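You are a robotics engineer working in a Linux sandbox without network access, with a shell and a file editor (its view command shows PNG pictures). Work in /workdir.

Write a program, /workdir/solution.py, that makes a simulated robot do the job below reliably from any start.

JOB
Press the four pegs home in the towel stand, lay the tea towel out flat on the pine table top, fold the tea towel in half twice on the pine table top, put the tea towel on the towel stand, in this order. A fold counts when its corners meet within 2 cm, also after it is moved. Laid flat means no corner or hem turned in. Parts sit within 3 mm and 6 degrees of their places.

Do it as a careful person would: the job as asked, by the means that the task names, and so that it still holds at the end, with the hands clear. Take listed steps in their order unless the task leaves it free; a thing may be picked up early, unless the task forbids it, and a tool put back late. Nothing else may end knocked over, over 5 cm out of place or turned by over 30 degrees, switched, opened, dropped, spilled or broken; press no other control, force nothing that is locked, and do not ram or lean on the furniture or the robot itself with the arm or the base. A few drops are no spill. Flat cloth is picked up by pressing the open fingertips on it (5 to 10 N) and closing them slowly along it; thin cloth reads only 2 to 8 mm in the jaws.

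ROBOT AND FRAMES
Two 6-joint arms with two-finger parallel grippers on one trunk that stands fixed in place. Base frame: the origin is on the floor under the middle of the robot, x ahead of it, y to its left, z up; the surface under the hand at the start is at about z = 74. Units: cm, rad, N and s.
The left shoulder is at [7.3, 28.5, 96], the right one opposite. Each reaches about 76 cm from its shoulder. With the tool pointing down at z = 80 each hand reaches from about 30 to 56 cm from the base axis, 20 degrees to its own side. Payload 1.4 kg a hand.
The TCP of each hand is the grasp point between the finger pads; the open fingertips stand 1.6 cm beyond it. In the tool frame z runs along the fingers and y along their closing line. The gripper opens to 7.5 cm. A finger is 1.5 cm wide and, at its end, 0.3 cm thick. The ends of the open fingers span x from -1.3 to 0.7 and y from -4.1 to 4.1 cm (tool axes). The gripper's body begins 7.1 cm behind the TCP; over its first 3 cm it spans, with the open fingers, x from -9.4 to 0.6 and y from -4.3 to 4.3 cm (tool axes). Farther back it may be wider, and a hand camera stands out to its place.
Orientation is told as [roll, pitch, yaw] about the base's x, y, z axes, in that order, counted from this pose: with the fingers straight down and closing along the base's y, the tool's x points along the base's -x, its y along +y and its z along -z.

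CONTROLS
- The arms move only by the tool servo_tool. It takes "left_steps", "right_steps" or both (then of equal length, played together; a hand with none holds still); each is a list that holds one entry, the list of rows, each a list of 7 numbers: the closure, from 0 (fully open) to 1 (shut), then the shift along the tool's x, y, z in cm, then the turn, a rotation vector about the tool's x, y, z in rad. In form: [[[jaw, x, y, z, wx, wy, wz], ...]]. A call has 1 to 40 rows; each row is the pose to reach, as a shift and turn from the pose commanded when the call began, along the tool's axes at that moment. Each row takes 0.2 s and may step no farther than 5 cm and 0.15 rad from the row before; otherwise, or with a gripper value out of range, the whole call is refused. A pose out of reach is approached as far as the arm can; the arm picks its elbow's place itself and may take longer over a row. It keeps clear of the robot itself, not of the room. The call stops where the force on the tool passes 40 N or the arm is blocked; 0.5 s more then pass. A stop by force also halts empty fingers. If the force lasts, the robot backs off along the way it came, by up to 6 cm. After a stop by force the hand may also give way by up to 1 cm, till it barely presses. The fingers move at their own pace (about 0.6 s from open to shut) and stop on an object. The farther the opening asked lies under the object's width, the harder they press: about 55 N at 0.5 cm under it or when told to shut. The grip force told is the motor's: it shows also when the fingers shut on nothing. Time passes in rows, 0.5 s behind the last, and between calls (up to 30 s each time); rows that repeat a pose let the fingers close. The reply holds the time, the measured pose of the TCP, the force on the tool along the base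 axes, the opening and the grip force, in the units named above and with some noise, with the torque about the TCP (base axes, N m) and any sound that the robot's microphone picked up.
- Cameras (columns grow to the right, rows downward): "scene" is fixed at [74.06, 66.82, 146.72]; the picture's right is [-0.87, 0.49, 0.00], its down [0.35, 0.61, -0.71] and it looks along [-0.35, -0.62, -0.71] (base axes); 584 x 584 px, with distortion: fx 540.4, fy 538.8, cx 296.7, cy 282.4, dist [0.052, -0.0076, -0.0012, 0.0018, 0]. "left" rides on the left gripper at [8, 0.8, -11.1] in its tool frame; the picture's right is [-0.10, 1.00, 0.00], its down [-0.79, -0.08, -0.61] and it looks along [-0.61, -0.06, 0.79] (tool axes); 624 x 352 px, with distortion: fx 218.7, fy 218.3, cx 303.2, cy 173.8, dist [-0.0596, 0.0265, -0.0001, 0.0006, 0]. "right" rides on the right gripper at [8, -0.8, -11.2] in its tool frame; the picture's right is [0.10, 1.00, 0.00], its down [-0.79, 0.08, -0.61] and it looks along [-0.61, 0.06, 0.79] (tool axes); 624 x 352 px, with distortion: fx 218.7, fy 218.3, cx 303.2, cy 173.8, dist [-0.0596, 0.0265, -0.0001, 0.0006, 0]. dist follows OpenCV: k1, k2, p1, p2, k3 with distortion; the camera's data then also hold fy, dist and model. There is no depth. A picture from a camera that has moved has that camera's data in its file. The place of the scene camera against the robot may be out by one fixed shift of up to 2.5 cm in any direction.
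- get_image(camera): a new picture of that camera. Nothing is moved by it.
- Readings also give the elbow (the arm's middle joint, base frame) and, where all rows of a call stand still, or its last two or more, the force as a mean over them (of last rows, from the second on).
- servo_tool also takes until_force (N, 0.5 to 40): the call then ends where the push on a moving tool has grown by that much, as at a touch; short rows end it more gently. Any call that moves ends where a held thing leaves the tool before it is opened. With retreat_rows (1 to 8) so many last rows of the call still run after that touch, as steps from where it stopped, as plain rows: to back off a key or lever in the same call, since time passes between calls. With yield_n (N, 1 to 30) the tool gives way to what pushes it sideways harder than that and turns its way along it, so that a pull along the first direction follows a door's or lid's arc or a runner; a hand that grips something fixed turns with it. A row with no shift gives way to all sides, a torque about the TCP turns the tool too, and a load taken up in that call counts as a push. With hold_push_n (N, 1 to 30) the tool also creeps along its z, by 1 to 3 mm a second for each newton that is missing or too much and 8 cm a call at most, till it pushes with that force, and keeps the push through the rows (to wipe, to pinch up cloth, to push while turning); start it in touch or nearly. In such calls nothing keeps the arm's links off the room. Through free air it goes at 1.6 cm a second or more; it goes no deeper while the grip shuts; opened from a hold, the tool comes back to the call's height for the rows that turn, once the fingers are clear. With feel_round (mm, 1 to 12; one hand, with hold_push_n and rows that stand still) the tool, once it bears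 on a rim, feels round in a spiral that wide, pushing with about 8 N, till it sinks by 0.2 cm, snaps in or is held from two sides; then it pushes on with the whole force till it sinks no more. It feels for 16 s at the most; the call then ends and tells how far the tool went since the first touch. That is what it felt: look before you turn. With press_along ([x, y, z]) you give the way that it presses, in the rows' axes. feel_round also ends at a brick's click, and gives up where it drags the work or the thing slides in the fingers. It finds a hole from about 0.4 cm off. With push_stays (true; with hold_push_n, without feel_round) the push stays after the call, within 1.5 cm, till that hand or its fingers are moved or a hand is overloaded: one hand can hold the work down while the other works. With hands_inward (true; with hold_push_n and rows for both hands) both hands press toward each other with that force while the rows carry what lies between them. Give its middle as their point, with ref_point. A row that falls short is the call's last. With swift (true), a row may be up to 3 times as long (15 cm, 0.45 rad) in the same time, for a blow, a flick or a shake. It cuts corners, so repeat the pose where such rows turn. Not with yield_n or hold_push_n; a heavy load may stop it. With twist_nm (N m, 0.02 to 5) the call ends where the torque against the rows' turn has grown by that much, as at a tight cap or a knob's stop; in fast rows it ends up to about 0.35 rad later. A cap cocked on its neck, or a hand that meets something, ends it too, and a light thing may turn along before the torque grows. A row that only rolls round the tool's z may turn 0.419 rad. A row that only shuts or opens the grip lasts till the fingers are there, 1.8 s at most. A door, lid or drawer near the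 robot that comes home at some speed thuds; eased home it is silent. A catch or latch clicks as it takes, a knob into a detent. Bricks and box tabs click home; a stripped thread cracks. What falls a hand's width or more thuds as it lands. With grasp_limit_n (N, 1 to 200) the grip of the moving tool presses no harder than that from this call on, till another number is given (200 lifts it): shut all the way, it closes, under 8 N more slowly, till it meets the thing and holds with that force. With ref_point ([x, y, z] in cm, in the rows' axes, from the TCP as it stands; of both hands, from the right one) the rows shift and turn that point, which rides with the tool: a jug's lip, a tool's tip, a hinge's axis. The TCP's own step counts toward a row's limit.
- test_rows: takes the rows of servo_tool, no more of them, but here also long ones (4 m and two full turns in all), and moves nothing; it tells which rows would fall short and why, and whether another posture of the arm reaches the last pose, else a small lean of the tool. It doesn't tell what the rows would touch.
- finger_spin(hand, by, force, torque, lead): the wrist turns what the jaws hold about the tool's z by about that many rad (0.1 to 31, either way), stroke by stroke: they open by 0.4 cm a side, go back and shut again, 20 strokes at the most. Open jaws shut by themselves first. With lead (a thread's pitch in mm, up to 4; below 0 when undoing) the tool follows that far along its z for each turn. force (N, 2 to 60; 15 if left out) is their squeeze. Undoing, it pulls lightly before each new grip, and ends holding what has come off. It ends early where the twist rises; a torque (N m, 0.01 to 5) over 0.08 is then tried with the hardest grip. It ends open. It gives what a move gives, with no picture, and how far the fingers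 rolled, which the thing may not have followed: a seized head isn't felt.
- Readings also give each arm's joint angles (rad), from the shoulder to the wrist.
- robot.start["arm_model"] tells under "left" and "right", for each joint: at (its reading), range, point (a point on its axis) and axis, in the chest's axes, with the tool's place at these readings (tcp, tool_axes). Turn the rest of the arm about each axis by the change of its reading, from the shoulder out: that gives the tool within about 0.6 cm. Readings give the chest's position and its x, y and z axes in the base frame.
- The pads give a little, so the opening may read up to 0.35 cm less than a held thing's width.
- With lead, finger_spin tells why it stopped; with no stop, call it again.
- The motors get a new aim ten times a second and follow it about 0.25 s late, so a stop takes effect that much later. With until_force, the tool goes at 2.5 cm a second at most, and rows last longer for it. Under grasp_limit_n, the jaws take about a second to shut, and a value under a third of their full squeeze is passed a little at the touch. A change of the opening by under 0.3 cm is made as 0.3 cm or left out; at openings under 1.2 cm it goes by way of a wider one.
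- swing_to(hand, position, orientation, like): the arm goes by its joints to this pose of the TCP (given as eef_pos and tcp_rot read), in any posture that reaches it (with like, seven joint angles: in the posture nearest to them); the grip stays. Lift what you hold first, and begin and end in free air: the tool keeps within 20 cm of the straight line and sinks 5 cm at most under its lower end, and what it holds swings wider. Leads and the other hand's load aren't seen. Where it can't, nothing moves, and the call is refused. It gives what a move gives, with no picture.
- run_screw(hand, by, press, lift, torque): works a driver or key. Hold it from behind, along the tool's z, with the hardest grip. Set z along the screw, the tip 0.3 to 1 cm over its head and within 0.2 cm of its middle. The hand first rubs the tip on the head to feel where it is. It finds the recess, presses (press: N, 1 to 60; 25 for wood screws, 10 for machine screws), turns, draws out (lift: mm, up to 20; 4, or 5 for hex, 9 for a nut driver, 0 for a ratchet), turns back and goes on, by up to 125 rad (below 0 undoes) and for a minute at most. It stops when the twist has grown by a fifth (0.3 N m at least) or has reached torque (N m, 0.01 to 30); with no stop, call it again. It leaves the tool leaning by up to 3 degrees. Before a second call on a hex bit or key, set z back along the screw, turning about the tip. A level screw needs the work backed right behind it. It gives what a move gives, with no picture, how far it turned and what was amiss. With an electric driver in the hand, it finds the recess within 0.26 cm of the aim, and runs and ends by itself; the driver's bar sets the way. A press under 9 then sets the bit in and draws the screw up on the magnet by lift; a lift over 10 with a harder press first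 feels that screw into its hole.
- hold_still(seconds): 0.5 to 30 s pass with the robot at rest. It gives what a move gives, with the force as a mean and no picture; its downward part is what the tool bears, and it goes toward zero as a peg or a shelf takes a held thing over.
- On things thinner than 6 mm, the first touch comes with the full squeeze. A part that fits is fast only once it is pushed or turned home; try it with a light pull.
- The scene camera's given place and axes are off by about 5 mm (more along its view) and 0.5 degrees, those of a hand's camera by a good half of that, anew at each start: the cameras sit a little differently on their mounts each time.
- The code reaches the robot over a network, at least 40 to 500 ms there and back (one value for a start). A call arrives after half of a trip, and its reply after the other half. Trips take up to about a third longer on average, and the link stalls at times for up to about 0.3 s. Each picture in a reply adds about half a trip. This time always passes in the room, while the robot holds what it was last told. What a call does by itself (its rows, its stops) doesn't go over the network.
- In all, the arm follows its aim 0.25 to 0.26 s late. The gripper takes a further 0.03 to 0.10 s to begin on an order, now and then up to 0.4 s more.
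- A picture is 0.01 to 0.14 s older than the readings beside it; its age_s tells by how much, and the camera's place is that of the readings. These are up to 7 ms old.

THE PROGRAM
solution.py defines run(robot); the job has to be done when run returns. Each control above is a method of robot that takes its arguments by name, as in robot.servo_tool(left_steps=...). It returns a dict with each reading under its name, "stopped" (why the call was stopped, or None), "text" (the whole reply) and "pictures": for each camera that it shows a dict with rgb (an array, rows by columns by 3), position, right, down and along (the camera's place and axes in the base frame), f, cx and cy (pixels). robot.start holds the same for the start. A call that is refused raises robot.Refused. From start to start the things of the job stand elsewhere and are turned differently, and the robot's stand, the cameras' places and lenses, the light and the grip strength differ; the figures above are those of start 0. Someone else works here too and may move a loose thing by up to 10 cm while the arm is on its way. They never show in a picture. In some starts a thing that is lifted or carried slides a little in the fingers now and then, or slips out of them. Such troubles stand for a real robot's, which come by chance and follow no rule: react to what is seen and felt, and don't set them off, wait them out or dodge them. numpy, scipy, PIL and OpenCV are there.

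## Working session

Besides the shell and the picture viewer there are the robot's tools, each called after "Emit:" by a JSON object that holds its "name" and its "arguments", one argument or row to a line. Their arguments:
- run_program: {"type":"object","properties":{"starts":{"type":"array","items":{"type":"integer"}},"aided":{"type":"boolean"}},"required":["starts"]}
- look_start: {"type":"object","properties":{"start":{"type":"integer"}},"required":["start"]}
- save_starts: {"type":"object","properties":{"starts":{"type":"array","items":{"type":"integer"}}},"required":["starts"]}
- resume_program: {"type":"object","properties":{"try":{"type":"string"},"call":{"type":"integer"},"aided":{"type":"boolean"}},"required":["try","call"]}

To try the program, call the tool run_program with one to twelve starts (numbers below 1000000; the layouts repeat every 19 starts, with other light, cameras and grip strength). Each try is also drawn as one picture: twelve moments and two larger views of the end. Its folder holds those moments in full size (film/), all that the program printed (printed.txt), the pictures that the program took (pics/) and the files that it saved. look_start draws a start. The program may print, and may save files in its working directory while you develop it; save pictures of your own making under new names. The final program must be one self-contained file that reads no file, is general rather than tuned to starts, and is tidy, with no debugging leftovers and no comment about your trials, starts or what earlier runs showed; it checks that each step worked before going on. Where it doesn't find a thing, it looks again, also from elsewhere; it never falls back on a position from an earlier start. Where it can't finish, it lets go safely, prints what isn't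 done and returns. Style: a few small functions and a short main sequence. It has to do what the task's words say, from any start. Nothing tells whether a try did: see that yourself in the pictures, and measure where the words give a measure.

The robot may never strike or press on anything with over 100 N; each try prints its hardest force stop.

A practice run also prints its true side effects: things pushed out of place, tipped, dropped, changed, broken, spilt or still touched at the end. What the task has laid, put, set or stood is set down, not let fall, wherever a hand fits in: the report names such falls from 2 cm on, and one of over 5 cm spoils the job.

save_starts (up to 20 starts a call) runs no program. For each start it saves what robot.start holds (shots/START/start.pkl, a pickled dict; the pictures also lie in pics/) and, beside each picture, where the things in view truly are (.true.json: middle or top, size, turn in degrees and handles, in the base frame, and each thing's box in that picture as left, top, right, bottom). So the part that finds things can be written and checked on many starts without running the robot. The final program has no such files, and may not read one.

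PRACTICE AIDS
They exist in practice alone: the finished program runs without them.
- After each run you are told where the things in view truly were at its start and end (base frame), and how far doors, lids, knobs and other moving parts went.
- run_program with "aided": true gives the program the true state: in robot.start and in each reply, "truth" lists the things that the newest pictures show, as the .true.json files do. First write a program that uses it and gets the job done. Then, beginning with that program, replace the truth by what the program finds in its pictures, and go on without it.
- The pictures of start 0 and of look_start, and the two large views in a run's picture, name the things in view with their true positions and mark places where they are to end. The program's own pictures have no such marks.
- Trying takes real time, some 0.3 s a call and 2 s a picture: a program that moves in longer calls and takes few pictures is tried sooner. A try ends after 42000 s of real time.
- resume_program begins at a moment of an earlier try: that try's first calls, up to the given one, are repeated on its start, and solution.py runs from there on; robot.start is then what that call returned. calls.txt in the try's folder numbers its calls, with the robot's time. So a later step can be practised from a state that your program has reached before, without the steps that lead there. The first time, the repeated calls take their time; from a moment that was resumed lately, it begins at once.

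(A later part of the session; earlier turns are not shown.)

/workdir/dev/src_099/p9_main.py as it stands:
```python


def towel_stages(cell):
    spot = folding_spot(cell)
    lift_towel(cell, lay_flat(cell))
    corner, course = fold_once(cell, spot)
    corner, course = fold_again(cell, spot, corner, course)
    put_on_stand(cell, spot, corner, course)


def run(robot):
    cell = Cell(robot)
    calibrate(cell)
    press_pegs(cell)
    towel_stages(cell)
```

```bash
cd /workdir; cat src/p9_main.py src/p8_towel.py
```

```text
def towel_stages(cell):
    find_room(cell)
    spot = cell.spot
    corner, course = fold_once(cell, spot, lift_towel(cell, lay_flat(cell)))
    corner, course = fold_again(cell, spot, corner, course)
    put_on_stand(cell, spot, corner, course)


def run(robot):
    cell = Cell(robot)
    calibrate(cell)
    press_pegs(cell)
    towel_stages(cell)


# ---------------------------------------------------------------- taking and leaving cloth

def holds_cloth(arm):
    return 0.02 < arm.width() < 0.9


def check_held(*arms):
    if not all(map(holds_cloth, arms)):
        raise Trouble("the towel slipped out of the fingers")


def sight_corner(arm, guess, inward, facing):
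    """Looks from straight above for the corner near guess. Gives its tip."""
    for height, ahead, aside in ((8, 4.5, 0), (10, 2, 2), (10, 2, -3), (12, 7, 0)):
        tip = guess + height * UP + ahead * way(facing) + (1 + aside) * way(inward)
        arm.move(arm.placed(tip, lean(facing, -10) @ hand(facing), margins=[1.0]), jaw=0.5)
        found = find_corner(arm.look(), guess, inward, 4 + abs(aside))
        if found is not None:
            return found
    raise Trouble("a corner of the towel is not to be seen")


def pinch_pose(arm, edge, inward, facing, inset, gap=0.8):
    """One fingertip on the table just outside the cloth's edge, the other on the cloth; and the jaw for that."""
    middle = at(edge, TABLE) + (inset - gap) / 2 * way(inward)
    for tilt in sorted(range(-20, 42, 2), key=abs):
        turn = lean(inward, 3) @ lean(facing, tilt) @ hand(facing)
        point = middle - FINGER * turn[:, 2] - np.interp(tilt, [-8, 0, 8], [-0.3, 0.17, 0.65]) * turn[:, 0]
        if arm.reaches(point, turn) and arm.reaches(point + 3 * UP, turn):
            return point, turn, 1 - (inset + gap) / OPENING
    raise Trouble("a corner of the towel is out of reach")


def close_slowly(arm, pose):
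    play({arm: [pose] * 6}, {arm: np.linspace(arm.jaw, 1, 6)[1:]})


def press_down(arm, point, turn, jaw):
    """Presses the fingertips on what lies at this pose. Gives the point aimed at."""
    arm.move(*((point + h * UP, turn) for h in (6, 2.5, 1.5)), jaw=jaw)
    point = point - 0.6 * at(arm.pose()[0] - point, 0)
    arm.move((point + 0.7 * UP, turn), arm.pressing(point - 0.3 * UP, turn, 8), step=1.5)
    return point


def pinch(arm, point, turn, jaw):
    """Presses the open fingertips down, closes them along the cloth and lifts it a little."""
    point = press_down(arm, point, turn, jaw)
    close_slowly(arm, arm.goal())
    arm.move((point + 2 * UP, turn), step=2, jaw=1.0)
    return holds_cloth(arm) and arm.width() > 0.075


def pinch_corner(arm, guess, inward, facing, bite=2.6):
    for inset in bite + np.array([0, 0.2, 0.5, 0.2]):
        corner = sight_corner(arm, guess, inward, facing)
        play = GEAR_PLAY * np.sin(np.radians(facing - heading(corner - arm.root))) ** 2 * way(facing)
        if pinch(arm, *pinch_pose(arm, corner - play, inward, facing, inset)):
            return
    raise Trouble("the towel could not be pinched up")


def settle(tips, axes=(1, 1, 1), steps=4):
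    """Pushes the commands on until the fingertips, which the joints' friction holds back, are at their places."""
    for _ in range(steps):
        misses = {arm: (tip - arm.tip()) * axes for arm, tip in tips.items()}
        misses = {arm: miss * min(1, 0.8 / norm(miss)) for arm, miss in misses.items() if norm(miss) > 0.25}
        if misses:
            together({arm: (arm.goal()[0] + miss, arm.goal()[1]) for arm, miss in misses.items()})


def press_on(arm, place, turn, jaw):
    point = tip_at(place, turn)[0]
    arm.move((point + 8 * UP, turn), (point + 1.4 * UP, turn), jaw=jaw, step=2.5)
    settle({arm: place}, (1, 1, 0))
    arm.move(arm.pressing(at(arm.goal()[0], point[2]), turn, 5), step=0.8)
    arm.pressed = point, turn


def draw(vectors, escort=None):
    """Hands that press on the cloth draw all that lies under them along; the escort goes to its pose meanwhile."""
    ends, poses = {}, dict(escort or {})
    for arm, vector in vectors.items():
        point, turn = arm.pressed = arm.pressed[0] + vector, arm.pressed[1]
        ends[arm] = arm.tip() + vector + max(0.7 - 0.2 * norm(vector), 0) * unit(vector)
        poses[arm] = arm.pressing(point + unit(vector), turn, 5)
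    together(poses, step=0.8)
    settle(ends, (1, 1, 0))


def lift_off(arm):
    arm.move((arm.pose()[0] + 6 * UP, arm.pressed[1]), step=2)


def slide(arm, start, vector, facing, jaw):
    press_on(arm, start, arm.placed(start, hand(facing))[1], jaw)
    draw({arm: vector})
    lift_off(arm)


def iron(arm, places, facing, jaw):
    """Presses the cloth flat at these places."""
    for place in places:
        point, turn = arm.placed(place, hand(facing))
        arm.move((press_down(arm, point, turn, jaw) + 5 * UP, turn), step=2)


def iron_corner(arm, corner, inward, facing):
    corner = sight_corner(arm, corner, inward, facing)
    iron(arm, [corner + inset * way(inward) + 0.3 * UP for inset in (4.0, 2.8)], facing, 0.8)


def scoop(arm, lip, overhang, inward, side):
    """Brings the lower finger up under the cloth that juts out at lip and closes, so that no layer is pushed in.

    Gives the place on the cloth up to which the fingertips reach."""
    def lower_finger(out, up, jaw=0.0):
        across = np.cos(np.radians(tilt)) * way(inward) + np.sin(np.radians(tilt)) * UP
        return lip - out * way(inward) + up * UP + (1 - jaw) * OPENING / 2 * across

    for tilt in range(37, 10, -3):
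        turn, below = lean(inward, tilt) @ hand(inward + side), np.clip(OPENING * np.sin(np.radians(tilt)) - 1.2, 2, 3.2)
        start = max(overhang + 1.2 - below * np.tan(np.radians(tilt)), 1.0)
        path = [tip_at(lower_finger(*place), turn) for place in ((4.5, 3), (4.5, 0), (start + 1.6, -below))]
        if arm.can_take(*((point - 0.9 * way(inward) - 0.4 * UP, turn) for point, _ in path)):
            break
    arm.move(*path, jaw=0.0, step=1.5)
    for share in (0, 0.35, 0.7, 1):
        arm.jaw = 0.45 * share
        settle({arm: lower_finger(start + share ** 2 * (0.3 - start), (below + 0.3) * share - below, arm.jaw)}, steps=5)
    reached, (point, turn) = arm.tip() - lower_finger(0, 0, arm.jaw) + lip, arm.goal()
    play({arm: [(point + 0.3 * k * UP, turn) for k in range(1, 7)]}, {arm: np.linspace(arm.jaw, 1, 6)[1:]})
    arm.grip(1.0)
    return at(reached, TABLE)


def jut_out(arm, edge, corner, diagonal, facing, wanted, single):
    """Slides a corner until it juts out over an edge of the table. Gives its tip, its heading and the overhang."""
    point, normal = edge
    inset, height, jaw = (3.8, 0.1, 1.0) if single else (8, 0.5, 0.5)
    for attempt in range(5):
        corner = sight_corner(arm, corner, diagonal, facing)
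        diagonal = corner_heading(arm.view, corner, diagonal) if single else diagonal
        overhang = (point - corner) @ way(normal)
        if -0.3 - 0.1 * attempt < overhang - wanted < 0.45 + 0.1 * attempt or attempt == 4:
            return corner, diagonal, overhang
        miss = (overhang - wanted) * way(normal)
        start = at(corner, TABLE + height) + inset * way(diagonal)
        slide(arm, start + max((point - start) @ way(normal) + 0.7, 0) * way(normal), miss, facing, jaw)
        corner = corner + miss


def grip_at_edge(arm, edge, corner, diagonal, inward, side, layers):
    """Takes so many layers by the faces of a corner, at an edge of the table given by a point and its inward heading.

    Gives the way from the corner to the fingertips and the corner's heading."""
    normal = edge[1]
    for wanted in (2.05, 2.05, 2.4):
        corner, diagonal, overhang = jut_out(arm, edge, corner, diagonal, inward + side, wanted, layers == 1)
        middle = way(np.clip(diagonal, inward - 12, inward + 25))
        clear = 0.5 * abs(np.tan(np.radians(inward - normal)))
        lip = at(corner, TABLE) + overhang / (middle @ way(normal)) * middle - clear * way(inward)
        log('edge grip', arm.side, overhang, diagonal, inward)
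        reached = scoop(arm, lip, (lip - corner) @ way(inward), inward, side)
        if holds_cloth(arm):
            return at(reached - corner, 0), diagonal
        log('RETRY scoop', arm.width())
        arm.shift(-1.2 * UP, jaw=0.45)
        point, turn = arm.goal()
        arm.move((point - 3.5 * way(inward) + UP, turn), (point - 3.5 * way(inward) + 8 * UP, turn), step=1.5)
    raise Trouble("the towel's layers could not all be gripped")


def let_go(cell, *arms):
    """Opens a little, and each hand in turn backs off along the corner it held, which lays that down."""
    together({arm: arm.goal() for arm in arms}, jaw=0.72)
    for arm in arms:
        point, turn = arm.pose()[0], arm.goal()[1]
        out, upright = unit(at(-turn[:, 1] * np.sign(turn[2, 1]), 0)), hand(heading(-turn[:, 0]))
        tip = point + FINGER * turn[:, 2] + 3 * out
        arm.move(arm.placed(tip + 0.6 * UP, between((tip, turn), (tip, upright), 0.5)[1]),
                 arm.placed(tip + 8 * UP, upright), step=1.5)
        cell.make_way(arm)


def lay_onto(cell, tips, course, path, corner, following):
    """Brings the held corners back against course and down, with the fingertips to their places, and lets go.

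    The right hand takes a last look at the corner under it; the following hands go by that."""
    def places(ahead, height):
        return {arm: at(tip + shift * (arm in following), TABLE + height) + ahead * way(course)
                for arm, (tip, _) in tips.items()}

    def poses(ahead, height):
        return {arm: arm.placed(tip, tips[arm][1], margins=[2.3, 1.0]) for arm, tip in places(ahead, height).items()}

    shift = np.zeros(3)
    together(*(poses(*place) for place in path), step=1.5)
    seen = find_corner(cell.right.look(), corner, course + 45, 3.5)
    shift = shift if seen is None else seen - corner
    log('close look', seen is not None, shift @ way(course), shift @ way(course + 90))
    together(poses(0.5, 1.7), step=1.5)
    settle(places(0, 1.8), steps=5)
    check_held(*tips)
    let_go(cell, cell.right, cell.left)


# ---------------------------------------------------------------- the towel

SPREAD_AT, SPREAD_COURSE = np.array([46.0, -18.5, TABLE]), 12
FOLD_COURSE = 70
HEM_HALF = TOWEL_WIDTH / 2 - 1.35
GEAR_PLAY = 0.6


def locate_towel(cell, z=TABLE):
    """The towel's corners, anticlockwise from the near left one, and the area it covers."""
    cell.park(cell.left, cell.right)
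    views = [cell.scene()]
    for arm, place, tilt in ((cell.right, [46, -24, 103], 40), (cell.right, [36, -30, 98], 10),
                             (cell.left, [38, 22, 101], 20), (None, None, None)):
        found = find_towel(views, z)
        if found is not None:
            return found
        if arm is not None:
            arm.move(arm.placed(np.array(place), lean(0, tilt) @ hand(0)))
            views.append(matched(arm.look(), views[0], z))
            cell.park(arm)
    raise Trouble("the towel is not to be seen")


def course_of(corners):
    """The heading from the towel's near hem to its far one."""
    return heading(corners[2:].sum(0) - corners[:2].sum(0))


def lies_flat(corners, area):
    sides = norm(corners - np.roll(corners, -1, 0)) - [TOWEL_WIDTH, TOWEL_LENGTH] * 2
    return sides.min() > -2.0 and area > 0.92 * TOWEL_WIDTH * TOWEL_LENGTH


def shake_out(cell):
    """Swings the towel back and forth by its near corners, throws it out and draws it back down on the table."""
    left, right, course = cell.left, cell.right, SPREAD_COURSE

    def held(ahead, height, forward=None):
        if forward is None:
            forward = min(np.interp(ahead, [-10, 28], [58, 88]), np.interp(height, [20, 33, 41], [55, 80, 90]))
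        middle, side = SPREAD_AT + ahead * way(course) + height * UP, 12 + 23 * min(height / 20, 1)
        turns = (lean(course, forward) @ lean(course - 90, tilt) @ hand(course - 90) for tilt in (side, 0))
        return {arm: arm.placed(middle + sign * (HEM_HALF - 0.5) * way(course + 90), turn, course, [1.0])
                for arm, sign, turn in zip((left, right), (1, -1), turns)}

    def low(ahead, height, tilt):
        middle = SPREAD_AT + ahead * way(course) + height * UP
        return {arm: arm.placed(middle + sign * HEM_HALF * way(course + 90),
                                lean(course - sign * 45, tilt) @ hand(course - 90 - sign * 45))
                for arm, sign in ((left, 1), (right, -1))}

    together(held(3, 20, 20), held(0, 44), held(16.3, 44.7), step=3.5, rest=8)
    check_held(left, right)
    swing = [held(*place) for place in ((4.3, 44.7), (-7.7, 44.7), (4.6, 40), (17, 38.8), (29.3, 41.3), (28.9, 35.6),
                                        (26.6, 27.1), (20.6, 18.4), (18.6, 15.4))]
    play({arm: [station[arm] for station in swing] for arm in (left, right)}, swift=True)
    together(held(14, 15.4, 45), low(7, 12, 29), low(2.5, 6, 19), low(0, 1.5, 15), step=3)
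    together({arm: arm.goal() for arm in (left, right)}, jaw=0.6)
    together({arm: (arm.goal()[0] + 8 * UP, arm.goal()[1]) for arm in (left, right)}, step=2)


def take_near_corners(cell, corners):
    """The right hand takes its corner at the table's right edge, then the left hand takes its own at the near edge."""
    left, right, course = cell.left, cell.right, course_of(corners)
    first, second = sight_corner(right, corners[0], course - 45, 45), sight_corner(right, corners[1], course + 45, -30)
    goal = at([48, cell.side_edge[0][1] + 0.5], TABLE)
    beside, inset = goal + [-3, 28.5, 0], 3.0 * way(course - 45) + 0.1 * UP
    farthest = max(first, beside, key=lambda place: norm(place - left.root))
    press_on(left, first + inset, left.placed(farthest + inset, hand(-135), margins=[3.0])[1], 1.0)
    press_on(right, second + 3.2 * way(course + 45) + 0.1 * UP, right.placed(goal + 3 * way(0), hand(-30))[1], 1.0)
    draw({left: beside - first, right: goal - second})
    lift_off(right)
    grips = {right: grip_at_edge(right, cell.side_edge, goal, course + 45, 60, -90, 1)}
    right.shift(3 * UP, step=2)
    for goal, other in ((cell.spot + [12, 6, 0], [22, -22, 8]), (cell.spot + [1, 6, 0], [20, -13, 9])):
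        draw({left: goal - beside}, {right: right.placed(cell.spot + other, right.goal()[1])})
        beside = goal
    lift_off(left)
    grips[left] = grip_at_edge(left, (cell.spot, 0), goal, -35, 0, -90, 1)
    left.shift(3 * UP + 3 * way(0), step=2)
    return grips


def lay_flat(cell):
    corners, _ = locate_towel(cell)
    for _ in range(3):
        take_near_corners(cell, corners)
        shake_out(cell)
        corners, area = locate_towel(cell)
        if lies_flat(corners, area):
            return corners
    raise Trouble("the towel does not lie flat")


def survey(cell, find, facing, places):
    """What find makes of the right hand's picture, at the first of these places that shows it."""
    for place in places:
        cell.right.move(cell.right.placed(np.array(place), lean(facing, -12) @ hand(facing)))
        found = find(cell.right.look())
        if found is not None:
            return found
    raise Trouble("the table's edges and the tray are not to be seen")


def find_room(cell):
    """Finds the table's right edge, and the spot on its near edge with room between the tray and the stand."""
    above_tray = [41, -30, 97], [45, -25, 97], [38, -34, 97], [43, -27, 103]
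    tray = survey(cell, find_tray, 90, above_tray)
    edge = survey(cell, lambda view: find_edge(view, [31, -17], 0, 8), 90, above_tray)[0]
    cell.side_edge = survey(cell, lambda view: find_edge(view, [48, -45], 90, 8), -30,
                            ([51, -45, 86], [49, -42, 92], [53, -47, 90])), 90
    cell.park(cell.right)
    across = way(FOLD_COURSE)
    least = (tray @ across).max() + 4
    most = (square(cell.locate_stand(), BOARD_HALF, TABLE) @ across).min() - TOWEL_LENGTH / 2 - 3.5
    chosen = min(max(least, np.array([edge, -7.5, 0]) @ across), most)
    cell.spot = np.array([edge, (chosen - edge * across[0]) / across[1], TABLE])
    log('room', cell.spot, cell.side_edge[0])


def hem_held(cell, middle, course, ahead, height, forward, askew=0):
    """The poses in which the hands hold the near hem across course, so far ahead of middle and so high."""
    middle, half = middle + ahead * way(course) + height * UP, (HEM_HALF - 1.4) * way(course + 90)
    outward = np.interp(course, [SPREAD_COURSE, FOLD_COURSE], [SPREAD_COURSE, -40])
    return {cell.left: cell.left.placed(middle + half, lean(outward, 0.8 * forward) @ hand(course - 90 - askew)),
            cell.right: cell.right.placed(middle - half - np.interp(height, [15, 36], [0, 1.5]) * UP,
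                                          lean(course, forward) @ hand(course - 90))}


def lift_towel(cell, corners):
    grips = take_near_corners(cell, corners)
    together(hem_held(cell, SPREAD_AT, FOLD_COURSE - 35, -4, 20, 20),
             hem_held(cell, SPREAD_AT, FOLD_COURSE - 30, -2, 42, 45), step=2.5)
    return grips


def fold_once(cell, spot, grips):
    """Trails the hanging towel's lower half on the table from spot on and lays the held corners on its corners."""
    left, right, course = cell.left, cell.right, FOLD_COURSE
    aim = spot
    for _ in range(6):
        held = partial(hem_held, cell, aim + TOWEL_WIDTH / 2 * way(course - 90), course)
        together(held(3, 41, 40), held(-5, 43, 40), step=2.5, rest=3)
        together(held(-5, 41.4, 40), held(5, 37.7, 40), held(12.5, 31.5, 40), held(19, 24.6, 40), held(23.5, 18.2, 35),
                 held(13.7, 11.5, -3, 14), step=2)
        check_held(left, right)
        near = find_corner(left.look(), spot + way(0), FOLD_COURSE - 45, 7)
        far = None if near is None else find_corner(right.look(), near + TOWEL_WIDTH * way(FOLD_COURSE - 90), 115, 7)
        if far is not None:
            miss, veer = spot - near, FOLD_COURSE - 90 - heading(far - near)
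            if -1.7 < miss[0] < 1.3 and abs(miss[1]) < 1.8 and abs(veer) < 4 and norm(far - near) > TOWEL_WIDTH - 1.5:
                break
            course += 0.7 * veer
        if near is not None:
            aim = aim + 0.8 * (spot - near)
    else:
        raise Trouble("the towel's lower half does not come to lie straight")
    course = FOLD_COURSE - veer
    tips = {}
    for arm, corner, diagonal in ((right, far + 0.7 * way(course - 90), course + 45),
                                  (left, near + 2.2 * way(course), course - 45)):
        depth, was = grips[arm]
        tips[arm] = (corner + rot(np.radians(diagonal - was) * UP) @ depth + 0.3 * way(diagonal),
                     lean(diagonal, 31) @ hand(diagonal - 92))
    lay_onto(cell, tips, course, ((7, 7), (3.4, 3.8), (1.4, 2)), far, [right])
    crease = near + (TOWEL_LENGTH / 2 - 1.7) * way(course) + 0.2 * UP
    iron(left, [crease + d * way(course - 90) for d in (15, 9, 3.2)], course - 180, 0.6)
    cell.make_way(left)
    return near, course - 90


def fold_again(cell, spot, corner, course):
    """Hangs the once folded towel over the table's edge, draws it up again and lays its ends together there."""
    left, right, inward = cell.left, cell.right, 0
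    depth, _ = grip_at_edge(right, (spot, 0), corner, course + 45, inward, 90, 2)
    turn = right.goal()[1]
    end = at(right.tip() - depth, TABLE + 0.6) + (TOWEL_LENGTH / 2 - 0.6) * way(course + 90)
    right.move(tip_at(at(right.tip(), TABLE + 2.2), lean(90, 14) @ turn))
    pinch_corner(left, end, course - 35, course + 55)
    span, course = (left.tip() - right.tip()) @ way(course + 90) + 0.9, FOLD_COURSE - 84
    aim, pull = spot + way(course + 90), 29.5

    def held(ahead, height, skew=0):
        tip = aim + ahead * way(course) + height * UP
        return {right: right.placed(tip, lean(course + 90, 25) @ hand(course + 100), margins=[1.5]),
                left: left.placed(tip + span * way(course + 90) - skew * way(course),
                                  lean(course - 90, 30) @ hand(course + 75))}

    log('span', span)
    for _ in range(5):
        together(held(3, 12), held(1, 24), held(-7.5, 34), step=2.5, rest=3)
        together(held(-7.5, 25), held(0.5, 24), held(9.5, 20, 0.5), held(17.5, 13, 0.8), held(pull - 4, 7, 0.8),
                 held(pull, 5, 0.8), held(pull - 5, 10), held(pull - 11, 13.5), held(pull - 17, 12.5), step=2)
        check_held(left, right)
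        corner = find_corner(right.look(), spot, course + 45, 11)
        end = find_corner(left.look(), spot + 0.8 * UP + (TOWEL_LENGTH / 2 - 1) * way(course + 90), course - 45, 11)
        if corner is not None:
            miss = spot + [1, 0.5, 0] - corner
            if end is not None and miss[0] < 1.7 and abs(miss[1]) < 3:
                break
            aim, pull = aim + 0.8 * miss[1] * way(course + 90), pull + max(miss[0], 0)
    else:
        raise Trouble("the towel's lower half does not come to lie on the table")
    course = heading(end - corner) - 90
    tip = corner + depth + 0.9 * way(inward) - 0.5 * way(course + 90)
    lay_onto(cell, {left: (tip + (span - 0.9) * way(course + 90), lean(course - 35, 25) @ hand(course + 55)),
                    right: (tip, turn)}, course, ((4.3, 10.5), (2, 7.3), (0.9, 4)), corner, [left, right])
    iron_corner(left, corner, course + 45, course - 45)
    return corner, course


def put_on_stand(cell, spot, corner, course):
    """The left hand takes all four corners, hangs the towel over the stand and lays it down towards itself."""
    arm, inward = cell.left, min(course + 45, 15)
    stand = cell.locate_stand()
    stand = at(stand, np.clip(stand[2], *heading(at(stand, 0) - 8 * way(0) - arm.root) + np.array([-8, 45])))
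    grip_at_edge(arm, (spot, 0), corner, course + 45, inward, -90, 4)

    def held(place, ahead, height, forward):
        course = place[2]
        return arm.placed(at(place, BOARD + height) + ahead * way(course), lean(course, forward) @ hand(course - 90))

    start = at(arm.tip(), inward)
    arm.move(held(start, 2, 3, 35), held(start, 6, 10, 20), held(start, 12, 30, 20), step=2.5)
    arm.move(held(stand, 14, 33, 30), held(stand, 15, 27, 30), step=2.5, rest=4)
    check_held(arm)
    arm.move(*(held(stand, *place) for place in (
        (14, 24, 30), (9, 21, 25), (3, 15, 20), (-3, 8, 25), (-6.5, 3.5, 35), (-8, 1.2, 40))), step=2)
    let_go(cell, arm)
    iron_corner(arm, at(stand, BOARD) - 11 * way(stand[2]), stand[2], stand[2] - 90)
    cell.make_way(arm)
```

Emit:
{"name": "run_program", "arguments": {
  "starts": [119,120,121,122,123,124,125,126,127,128,130,131],
  "aided": true
}}

```text
start 119: the program ran to its end; ended at 838 s after 637 calls; force stops 0; side effects: none; picture: runs/108_start119/film.png
truly, at the start (base frame, cm): towel stand middle [49.5, 34.2, 74.8], turned -69.0 degrees; pine peg middle [38.3, -23.5, 77.4], turned -93.0 degrees; pine peg middle [38.0, -28.7, 77.4], turned -93.0 degrees; pine peg middle [37.7, -33.9, 77.4], turned -93.0 degrees; pine peg middle [37.4, -39.1, 77.4], turned -93.0 degrees; tea towel middle [58.4, -30.1, 75.2], its own corners [[44.1, -16.2, 74.1], [46.0, -40.5, 74.1], [71.2, -42.8, 74.1], [70.9, -19.5, 74.1]], 48% lying open; pine table top top [69.5, 40.0, 74.0], turned -90.0 degrees; towel stand top [49.5, 34.2, 75.7], turned -69.0 degrees; peg tray middle [37.8, -31.3, 74.6], turned -93.0 degrees
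truly, at the end (base frame, cm): towel stand middle [49.1, 34.3, 74.8], turned -69.0 degrees; pine peg middle [33.3, 41.3, 77.5], turned 1.0 degrees; pine peg middle [56.2, 50.1, 77.5], turned 8.0 degrees; pine peg middle [64.8, 27.3, 77.6], turned -8.0 degrees; pine peg middle [42.0, 18.5, 77.5], turned -9.0 degrees; tea towel middle [49.6, 36.9, 76.4], its own corners [[39.7, 30.1, 76.3], [39.1, 30.2, 75.8], [38.6, 31.1, 76.0], [39.9, 30.3, 76.1]], 26% lying open; pine table top top [69.5, 40.0, 74.0], turned -90.0 degrees; towel stand top [49.1, 34.3, 75.7], turned -69.0 degrees; peg tray middle [37.9, -31.3, 74.6], turned -93.0 degrees
real s 3705

start 120: the program ran to its end; ended at 482 s after 346 calls; force stops 0; side effects: none; picture: runs/108_start120/film.png
truly, at the start (base frame, cm): towel stand middle [50.0, 33.9, 74.8], turned -97.0 degrees; pine peg middle [35.8, -19.5, 77.4], turned -89.0 degrees; pine peg middle [35.9, -24.7, 77.4], turned -89.0 degrees; pine peg middle [36.0, -29.9, 77.4], turned -89.0 degrees; pine peg middle [36.0, -35.1, 77.4], turned -89.0 degrees; tea towel middle [58.4, -30.1, 75.2], its own corners [[44.1, -16.2, 74.1], [46.0, -40.5, 74.1], [71.2, -42.8, 74.1], [70.9, -19.5, 74.1]], 48% lying open; pine table top top [69.5, 40.0, 74.0], turned -90.0 degrees; towel stand top [50.0, 33.9, 75.7], turned -97.0 degrees; peg tray middle [35.9, -27.3, 74.6], turned -89.0 degrees
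truly, at the end (base frame, cm): towel stand middle [49.9, 33.9, 74.8], turned -97.0 degrees; pine peg middle [39.1, 47.4, 77.5], turned 4.0 degrees; pine peg middle [63.4, 44.6, 77.5], turned -4.0 degrees; pine peg middle [47.7, 9.9, 74.9], turned -7.0 degrees; pine peg middle [60.6, 20.3, 77.5], turned -8.0 degrees; tea towel middle [58.4, -30.1, 75.2], its own corners [[44.1, -16.2, 74.1], [46.0, -40.5, 74.1], [71.2, -42.8, 74.1], [70.9, -19.5, 74.1]], 48% lying open; pine table top top [69.5, 40.0, 74.0], turned -90.0 degrees; towel stand top [49.9, 33.9, 75.7], turned -97.0 degrees; peg tray middle [35.9, -27.3, 74.6], turned -89.0 degrees
<run_path>.Trouble: the peg is not in the fingers
real s 760

start 121: the program ran to its end; ended at 1140 s after 841 calls; force stops 0; side effects: none; picture: runs/108_start121/film.png
truly, at the start (base frame, cm): towel stand middle [48.9, 41.0, 74.8], turned -74.0 degrees; pine peg middle [37.4, -23.5, 77.4], turned -94.0 degrees; pine peg middle [37.1, -28.7, 77.4], turned -94.0 degrees; pine peg middle [36.8, -33.9, 77.4], turned -94.0 degrees; pine peg middle [36.5, -39.1, 77.4], turned -94.0 degrees; tea towel middle [58.4, -30.1, 75.2], its own corners [[44.1, -16.2, 74.1], [46.0, -40.5, 74.1], [71.2, -42.8, 74.1], [70.9, -19.5, 74.1]], 48% lying open; pine table top top [69.5, 40.0, 74.0], turned -90.0 degrees; towel stand top [48.9, 41.0, 75.7], turned -74.0 degrees; peg tray middle [37.0, -31.3, 74.6], turned -94.0 degrees
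truly, at the end (base frame, cm): towel stand middle [48.9, 41.0, 74.8], turned -74.0 degrees; pine peg middle [33.8, 49.4, 77.5], turned 16.0 degrees; pine peg middle [57.3, 56.1, 77.5], turned 14.0 degrees; pine peg middle [64.0, 32.7, 77.5], turned -4.0 degrees; pine peg middle [40.5, 25.9, 77.5], turned 5.0 degrees; tea towel middle [49.4, 42.1, 76.8], its own corners [[38.1, 38.2, 76.2], [38.6, 39.4, 75.8], [38.1, 39.3, 76.0], [38.5, 38.9, 76.2]], 24% lying open; pine table top top [69.5, 40.0, 74.0], turned -90.0 degrees; towel stand top [48.9, 41.0, 75.7], turned -74.0 degrees; peg tray middle [37.0, -31.3, 74.6], turned -94.0 degrees
real s 5250

start 122: the program ran to its end; ended at 964 s after 631 calls; force stops 0; side effects: none; picture: runs/108_start122/film.png
truly, at the start (base frame, cm): towel stand middle [50.2, 30.3, 74.8], turned -72.0 degrees; pine peg middle [37.4, -20.1, 77.4], turned -91.0 degrees; pine peg middle [37.3, -25.3, 77.4], turned -91.0 degrees; pine peg middle [37.3, -30.5, 77.4], turned -91.0 degrees; pine peg middle [37.2, -35.7, 77.4], turned -91.0 degrees; tea towel middle [58.4, -30.1, 75.2], its own corners [[44.1, -16.2, 74.1], [46.0, -40.5, 74.1], [71.2, -42.8, 74.1], [70.9, -19.5, 74.1]], 48% lying open; pine table top top [69.5, 40.0, 74.0], turned -90.0 degrees; towel stand top [50.2, 30.3, 75.7], turned -72.0 degrees; peg tray middle [37.3, -27.9, 74.6], turned -91.0 degrees
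truly, at the end (base frame, cm): towel stand middle [49.7, 30.3, 74.8], turned -73.0 degrees; pine peg middle [34.5, 38.5, 77.6], turned -6.0 degrees; pine peg middle [57.9, 45.5, 77.5], turned -4.0 degrees; pine peg middle [65.0, 22.2, 77.5], turned -16.0 degrees; pine peg middle [41.6, 15.1, 77.5], turned -17.0 degrees; tea towel middle [49.1, 32.3, 76.3], its own corners [[38.5, 26.1, 76.6], [38.3, 26.5, 75.8], [38.1, 26.7, 75.9], [38.4, 27.7, 76.3]], 27% lying open; pine table top top [69.5, 40.0, 74.0], turned -90.0 degrees; towel stand top [49.7, 30.3, 75.7], turned -73.0 degrees; peg tray middle [37.3, -27.9, 74.6], turned -91.0 degrees
real s 4288

start 123: the program ran to its end; ended at 1043 s after 837 calls; force stops 1, the hardest at 40 N; side effects: none; picture: runs/108_start123/film.png
truly, at the start (base frame, cm): towel stand middle [50.0, 35.6, 74.8], turned -95.0 degrees; pine peg middle [37.8, -24.1, 77.4], turned -89.0 degrees; pine peg middle [37.9, -29.3, 77.4], turned -89.0 degrees; pine peg middle [38.0, -34.5, 77.4], turned -89.0 degrees; pine peg middle [38.1, -39.7, 77.4], turned -89.0 degrees; tea towel middle [58.4, -30.1, 75.2], its own corners [[44.1, -16.2, 74.1], [46.0, -40.5, 74.1], [71.2, -42.8, 74.1], [70.9, -19.5, 74.1]], 48% lying open; pine table top top [69.5, 40.0, 74.0], turned -90.0 degrees; towel stand top [50.0, 35.6, 75.7], turned -95.0 degrees; peg tray middle [37.9, -31.9, 74.6], turned -89.0 degrees
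truly, at the end (base frame, cm): towel stand middle [50.0, 35.6, 74.8], turned -95.0 degrees; pine peg middle [63.2, 46.7, 77.5], turned -4.0 degrees; pine peg middle [38.9, 48.8, 77.5], turned 20.0 degrees; pine peg middle [61.1, 22.4, 77.5], turned 0.0 degrees; pine peg middle [36.8, 24.5, 77.5], turned 0.0 degrees; tea towel middle [50.5, 36.1, 76.3], its own corners [[39.1, 35.0, 76.8], [38.5, 34.8, 75.9], [38.4, 34.8, 76.0], [38.9, 35.2, 76.2]], 27% lying open; pine table top top [69.5, 40.0, 74.0], turned -90.0 degrees; towel stand top [50.0, 35.6, 75.7], turned -95.0 degrees; peg tray middle [37.9, -31.9, 74.6], turned -89.0 degrees
real s 5085

start 124: the program ran to its end; ended at 1103 s after 701 calls; force stops 0; side effects: none; picture: runs/108_start124/film.png
truly, at the start (base frame, cm): towel stand middle [51.4, 29.5, 74.8], turned -75.0 degrees; pine peg middle [36.8, -19.6, 77.4], turned -87.0 degrees; pine peg middle [37.1, -24.8, 77.4], turned -87.0 degrees; pine peg middle [37.3, -30.0, 77.4], turned -87.0 degrees; pine peg middle [37.6, -35.2, 77.4], turned -87.0 degrees; tea towel middle [58.4, -30.1, 75.2], its own corners [[44.1, -16.2, 74.1], [46.0, -40.5, 74.1], [71.2, -42.8, 74.1], [70.9, -19.5, 74.1]], 48% lying open; pine table top top [69.5, 40.0, 74.0], turned -90.0 degrees; towel stand top [51.4, 29.5, 75.7], turned -75.0 degrees; peg tray middle [37.2, -27.4, 74.6], turned -87.0 degrees
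truly, at the end (base frame, cm): towel stand middle [51.3, 29.4, 74.8], turned -75.0 degrees; pine peg middle [36.4, 38.0, 77.5], turned -5.0 degrees; pine peg middle [59.9, 44.4, 77.5], turned -2.0 degrees; pine peg middle [66.3, 20.8, 77.5], turned -9.0 degrees; pine peg middle [42.8, 14.4, 77.5], turned -15.0 degrees; tea towel middle [57.7, 32.2, 76.9], its own corners [[63.5, 26.7, 75.8], [51.1, 25.8, 75.8], [41.8, 27.2, 75.8], [42.3, 27.6, 76.0]], 27% lying open; pine table top top [69.5, 40.0, 74.0], turned -90.0 degrees; towel stand top [51.3, 29.4, 75.7], turned -75.0 degrees; peg tray middle [37.2, -27.5, 74.6], turned -87.0 degrees
real s 4849

start 125: the program ran to its end; ended at 1190 s after 718 calls; force stops 0; side effects: none; picture: runs/108_start125/film.png
truly, at the start (base frame, cm): towel stand middle [51.5, 37.4, 74.8], turned -100.0 degrees; pine peg middle [36.8, -21.0, 77.4], turned -94.0 degrees; pine peg middle [36.5, -26.2, 77.4], turned -94.0 degrees; pine peg middle [36.1, -31.3, 77.4], turned -94.0 degrees; pine peg middle [35.8, -36.5, 77.4], turned -94.0 degrees; tea towel middle [58.4, -30.0, 75.2], its own corners [[44.1, -16.1, 74.1], [46.0, -40.4, 74.1], [71.2, -42.7, 74.1], [70.9, -19.5, 74.1]], 48% lying open; pine table top top [69.5, 40.0, 74.0], turned -90.0 degrees; towel stand top [51.5, 37.4, 75.7], turned -100.0 degrees; peg tray middle [36.3, -28.7, 74.6], turned -94.0 degrees
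truly, at the end (base frame, cm): towel stand middle [51.0, 37.3, 74.8], turned -100.0 degrees; pine peg middle [41.1, 51.4, 77.5], turned 5.0 degrees; pine peg middle [65.2, 47.2, 77.5], turned 0.0 degrees; pine peg middle [60.8, 23.1, 77.5], turned -18.0 degrees; pine peg middle [36.8, 27.4, 77.5], turned -3.0 degrees; tea towel middle [55.3, 37.9, 76.6], its own corners [[41.6, 36.0, 76.2], [64.9, 29.9, 75.4], [40.9, 36.9, 75.8], [41.4, 35.6, 76.0]], 31% lying open; pine table top top [69.5, 40.0, 74.0], turned -90.0 degrees; towel stand top [51.0, 37.3, 75.7], turned -100.0 degrees; peg tray middle [36.3, -28.7, 74.6], turned -94.0 degrees
real s 4716

start 126: the program ran to its end; ended at 863 s after 615 calls; force stops 1, the hardest at 40 N; side effects: none; picture: runs/108_start126/film.png
truly, at the start (base frame, cm): towel stand middle [51.6, 34.6, 74.8], turned -71.0 degrees; pine peg middle [36.3, -24.1, 77.4], turned -87.0 degrees; pine peg middle [36.5, -29.3, 77.4], turned -87.0 degrees; pine peg middle [36.7, -34.5, 77.4], turned -87.0 degrees; pine peg middle [37.0, -39.7, 77.4], turned -87.0 degrees; tea towel middle [58.4, -30.1, 75.2], its own corners [[44.1, -16.2, 74.1], [46.0, -40.5, 74.1], [71.2, -42.8, 74.1], [70.9, -19.5, 74.1]], 48% lying open; pine table top top [69.5, 40.0, 74.0], turned -90.0 degrees; towel stand top [51.6, 34.6, 75.7], turned -71.0 degrees; peg tray middle [36.6, -31.9, 74.6], turned -87.0 degrees
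truly, at the end (base frame, cm): towel stand middle [51.7, 34.6, 74.8], turned -71.0 degrees; pine peg middle [36.2, 42.2, 77.5], turned 7.0 degrees; pine peg middle [59.3, 50.1, 77.5], turned 14.0 degrees; pine peg middle [67.2, 27.0, 77.5], turned 6.0 degrees; pine peg middle [44.0, 19.1, 77.5], turned -4.0 degrees; tea towel middle [52.6, 36.7, 76.3], its own corners [[41.2, 31.3, 76.4], [41.7, 30.9, 75.8], [41.5, 31.1, 76.0], [41.4, 32.3, 76.1]], 27% lying open; pine table top top [69.5, 40.0, 74.0], turned -90.0 degrees; towel stand top [51.7, 34.6, 75.7], turned -71.0 degrees; peg tray middle [36.6, -31.9, 74.6], turned -87.0 degrees
real s 3764

start 127: the program ran to its end; ended at 833 s after 611 calls; force stops 0; side effects: none; picture: runs/108_start127/film.png
truly, at the start (base frame, cm): towel stand middle [51.1, 26.8, 74.8], turned -111.0 degrees; pine peg middle [37.1, -19.8, 77.4], turned -92.0 degrees; pine peg middle [36.9, -25.0, 77.4], turned -92.0 degrees; pine peg middle [36.7, -30.2, 77.4], turned -92.0 degrees; pine peg middle [36.5, -35.4, 77.4], turned -92.0 degrees; tea towel middle [58.4, -30.1, 75.2], its own corners [[44.1, -16.2, 74.1], [46.0, -40.5, 74.1], [71.2, -42.8, 74.1], [70.9, -19.5, 74.1]], 48% lying open; pine table top top [69.5, 40.0, 74.0], turned -90.0 degrees; towel stand top [51.1, 26.8, 75.7], turned -111.0 degrees; peg tray middle [36.8, -27.6, 74.6], turned -92.0 degrees
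truly, at the end (base frame, cm): towel stand middle [51.1, 26.8, 74.8], turned -111.0 degrees; pine peg middle [35.3, 19.8, 77.5], turned -46.0 degrees; pine peg middle [44.1, 42.6, 77.5], turned 0.0 degrees; pine peg middle [66.9, 33.8, 77.5], turned -8.0 degrees; pine peg middle [58.1, 11.0, 77.5], turned -19.0 degrees; tea towel middle [53.3, 27.2, 76.4], its own corners [[41.1, 29.2, 76.4], [41.6, 28.3, 75.8], [40.7, 29.3, 75.8], [41.4, 28.6, 76.1]], 27% lying open; pine table top top [69.5, 40.0, 74.0], turned -90.0 degrees; towel stand top [51.1, 26.8, 75.7], turned -111.0 degrees; peg tray middle [36.8, -27.6, 74.6], turned -92.0 degrees
real s 3679

start 128: the program ran to its end; ended at 725 s after 542 calls; force stops 0; side effects: none; picture: runs/108_start128/film.png
truly, at the start (base frame, cm): towel stand middle [52.2, 27.8, 74.8], turned -106.0 degrees; pine peg middle [36.8, -23.6, 77.4], turned -91.0 degrees; pine peg middle [36.7, -28.8, 77.4], turned -91.0 degrees; pine peg middle [36.6, -34.0, 77.4], turned -91.0 degrees; pine peg middle [36.5, -39.2, 77.4], turned -91.0 degrees; tea towel middle [58.4, -30.1, 75.2], its own corners [[44.1, -16.2, 74.1], [46.0, -40.5, 74.1], [71.2, -42.8, 74.1], [70.9, -19.5, 74.1]], 48% lying open; pine table top top [69.5, 40.0, 74.0], turned -90.0 degrees; towel stand top [52.2, 27.8, 75.7], turned -106.0 degrees; peg tray middle [36.6, -31.4, 74.6], turned -91.0 degrees
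truly, at the end (base frame, cm): towel stand middle [51.9, 27.8, 74.8], turned -106.0 degrees; pine peg middle [67.0, 36.1, 77.5], turned -14.0 degrees; pine peg middle [43.6, 42.9, 77.5], turned 5.0 degrees; pine peg middle [60.3, 12.7, 77.5], turned -19.0 degrees; pine peg middle [36.8, 19.4, 77.5], turned -8.0 degrees; tea towel middle [63.5, -14.5, 74.1], its own corners [[40.1, -2.4, 74.5], [48.0, -35.3, 74.1], [86.8, -25.6, 74.1], [77.1, 7.0, 74.1]], 100% lying open; pine table top top [69.5, 40.0, 74.0], turned -90.0 degrees; towel stand top [51.9, 27.8, 75.7], turned -106.0 degrees; peg tray middle [36.6, -31.4, 74.6], turned -91.0 degrees
<run_path>.Trouble: the towel does not lie flat
real s 2949

start 130: the program ran to its end; ended at 786 s after 615 calls; force stops 1, the hardest at 41 N; side effects: none; picture: runs/108_start130/film.png
truly, at the start (base frame, cm): towel stand middle [49.5, 39.2, 74.8], turned -81.0 degrees; pine peg middle [36.6, -23.7, 77.4], turned -91.0 degrees; pine peg middle [36.5, -28.9, 77.4], turned -91.0 degrees; pine peg middle [36.4, -34.1, 77.4], turned -91.0 degrees; pine peg middle [36.3, -39.3, 77.4], turned -91.0 degrees; tea towel middle [58.4, -30.1, 75.2], its own corners [[44.1, -16.2, 74.1], [46.0, -40.5, 74.1], [71.2, -42.8, 74.1], [70.9, -19.5, 74.1]], 48% lying open; pine table top top [69.5, 40.0, 74.0], turned -90.0 degrees; towel stand top [49.5, 39.2, 75.7], turned -81.0 degrees; peg tray middle [36.4, -31.5, 74.6], turned -91.0 degrees
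truly, at the end (base frame, cm): towel stand middle [49.4, 39.1, 74.8], turned -81.0 degrees; pine peg middle [59.6, 53.0, 77.5], turned 8.0 degrees; pine peg middle [35.5, 49.3, 77.5], turned 22.0 degrees; pine peg middle [63.4, 28.9, 77.5], turned 3.0 degrees; pine peg middle [39.2, 25.1, 77.5], turned 5.0 degrees; tea towel middle [49.9, 41.0, 76.3], its own corners [[38.5, 37.7, 76.5], [38.2, 38.3, 75.8], [37.6, 37.3, 75.9], [38.1, 38.2, 76.1]], 27% lying open; pine table top top [69.5, 40.0, 74.0], turned -90.0 degrees; towel stand top [49.4, 39.1, 75.7], turned -81.0 degrees; peg tray middle [36.4, -31.5, 74.6], turned -91.0 degrees
real s 3546

start 131: the program ran to its end; ended at 782 s after 551 calls; force stops 0; side effects: none; picture: runs/108_start131/film.png
truly, at the start (base frame, cm): towel stand middle [49.2, 34.2, 74.8], turned -74.0 degrees; pine peg middle [37.0, -23.4, 77.4], turned -89.0 degrees; pine peg middle [37.1, -28.6, 77.4], turned -89.0 degrees; pine peg middle [37.1, -33.8, 77.4], turned -89.0 degrees; pine peg middle [37.2, -39.0, 77.4], turned -89.0 degrees; tea towel middle [58.4, -30.1, 75.2], its own corners [[44.1, -16.2, 74.1], [46.0, -40.5, 74.1], [71.2, -42.8, 74.1], [70.9, -19.5, 74.1]], 48% lying open; pine table top top [69.5, 40.0, 74.0], turned -90.0 degrees; towel stand top [49.2, 34.2, 75.7], turned -74.0 degrees; peg tray middle [37.1, -31.2, 74.6], turned -89.0 degrees
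truly, at the end (base frame, cm): towel stand middle [49.0, 34.2, 74.8], turned -75.0 degrees; pine peg middle [57.5, 49.2, 77.5], turned -1.0 degrees; pine peg middle [34.0, 42.7, 77.5], turned 14.0 degrees; pine peg middle [64.0, 25.7, 77.5], turned -4.0 degrees; pine peg middle [40.5, 19.2, 77.5], turned -9.0 degrees; tea towel middle [62.8, -14.5, 74.2], its own corners [[38.9, -3.0, 74.4], [47.9, -35.3, 74.1], [86.4, -25.0, 74.1], [75.9, 7.3, 74.1]], 100% lying open; pine table top top [69.5, 40.0, 74.0], turned -90.0 degrees; towel stand top [49.0, 34.2, 75.7], turned -75.0 degrees; peg tray middle [37.1, -31.2, 74.6], turned -89.0 degrees
<run_path>.Trouble: the towel does not lie flat
real s 3332
```

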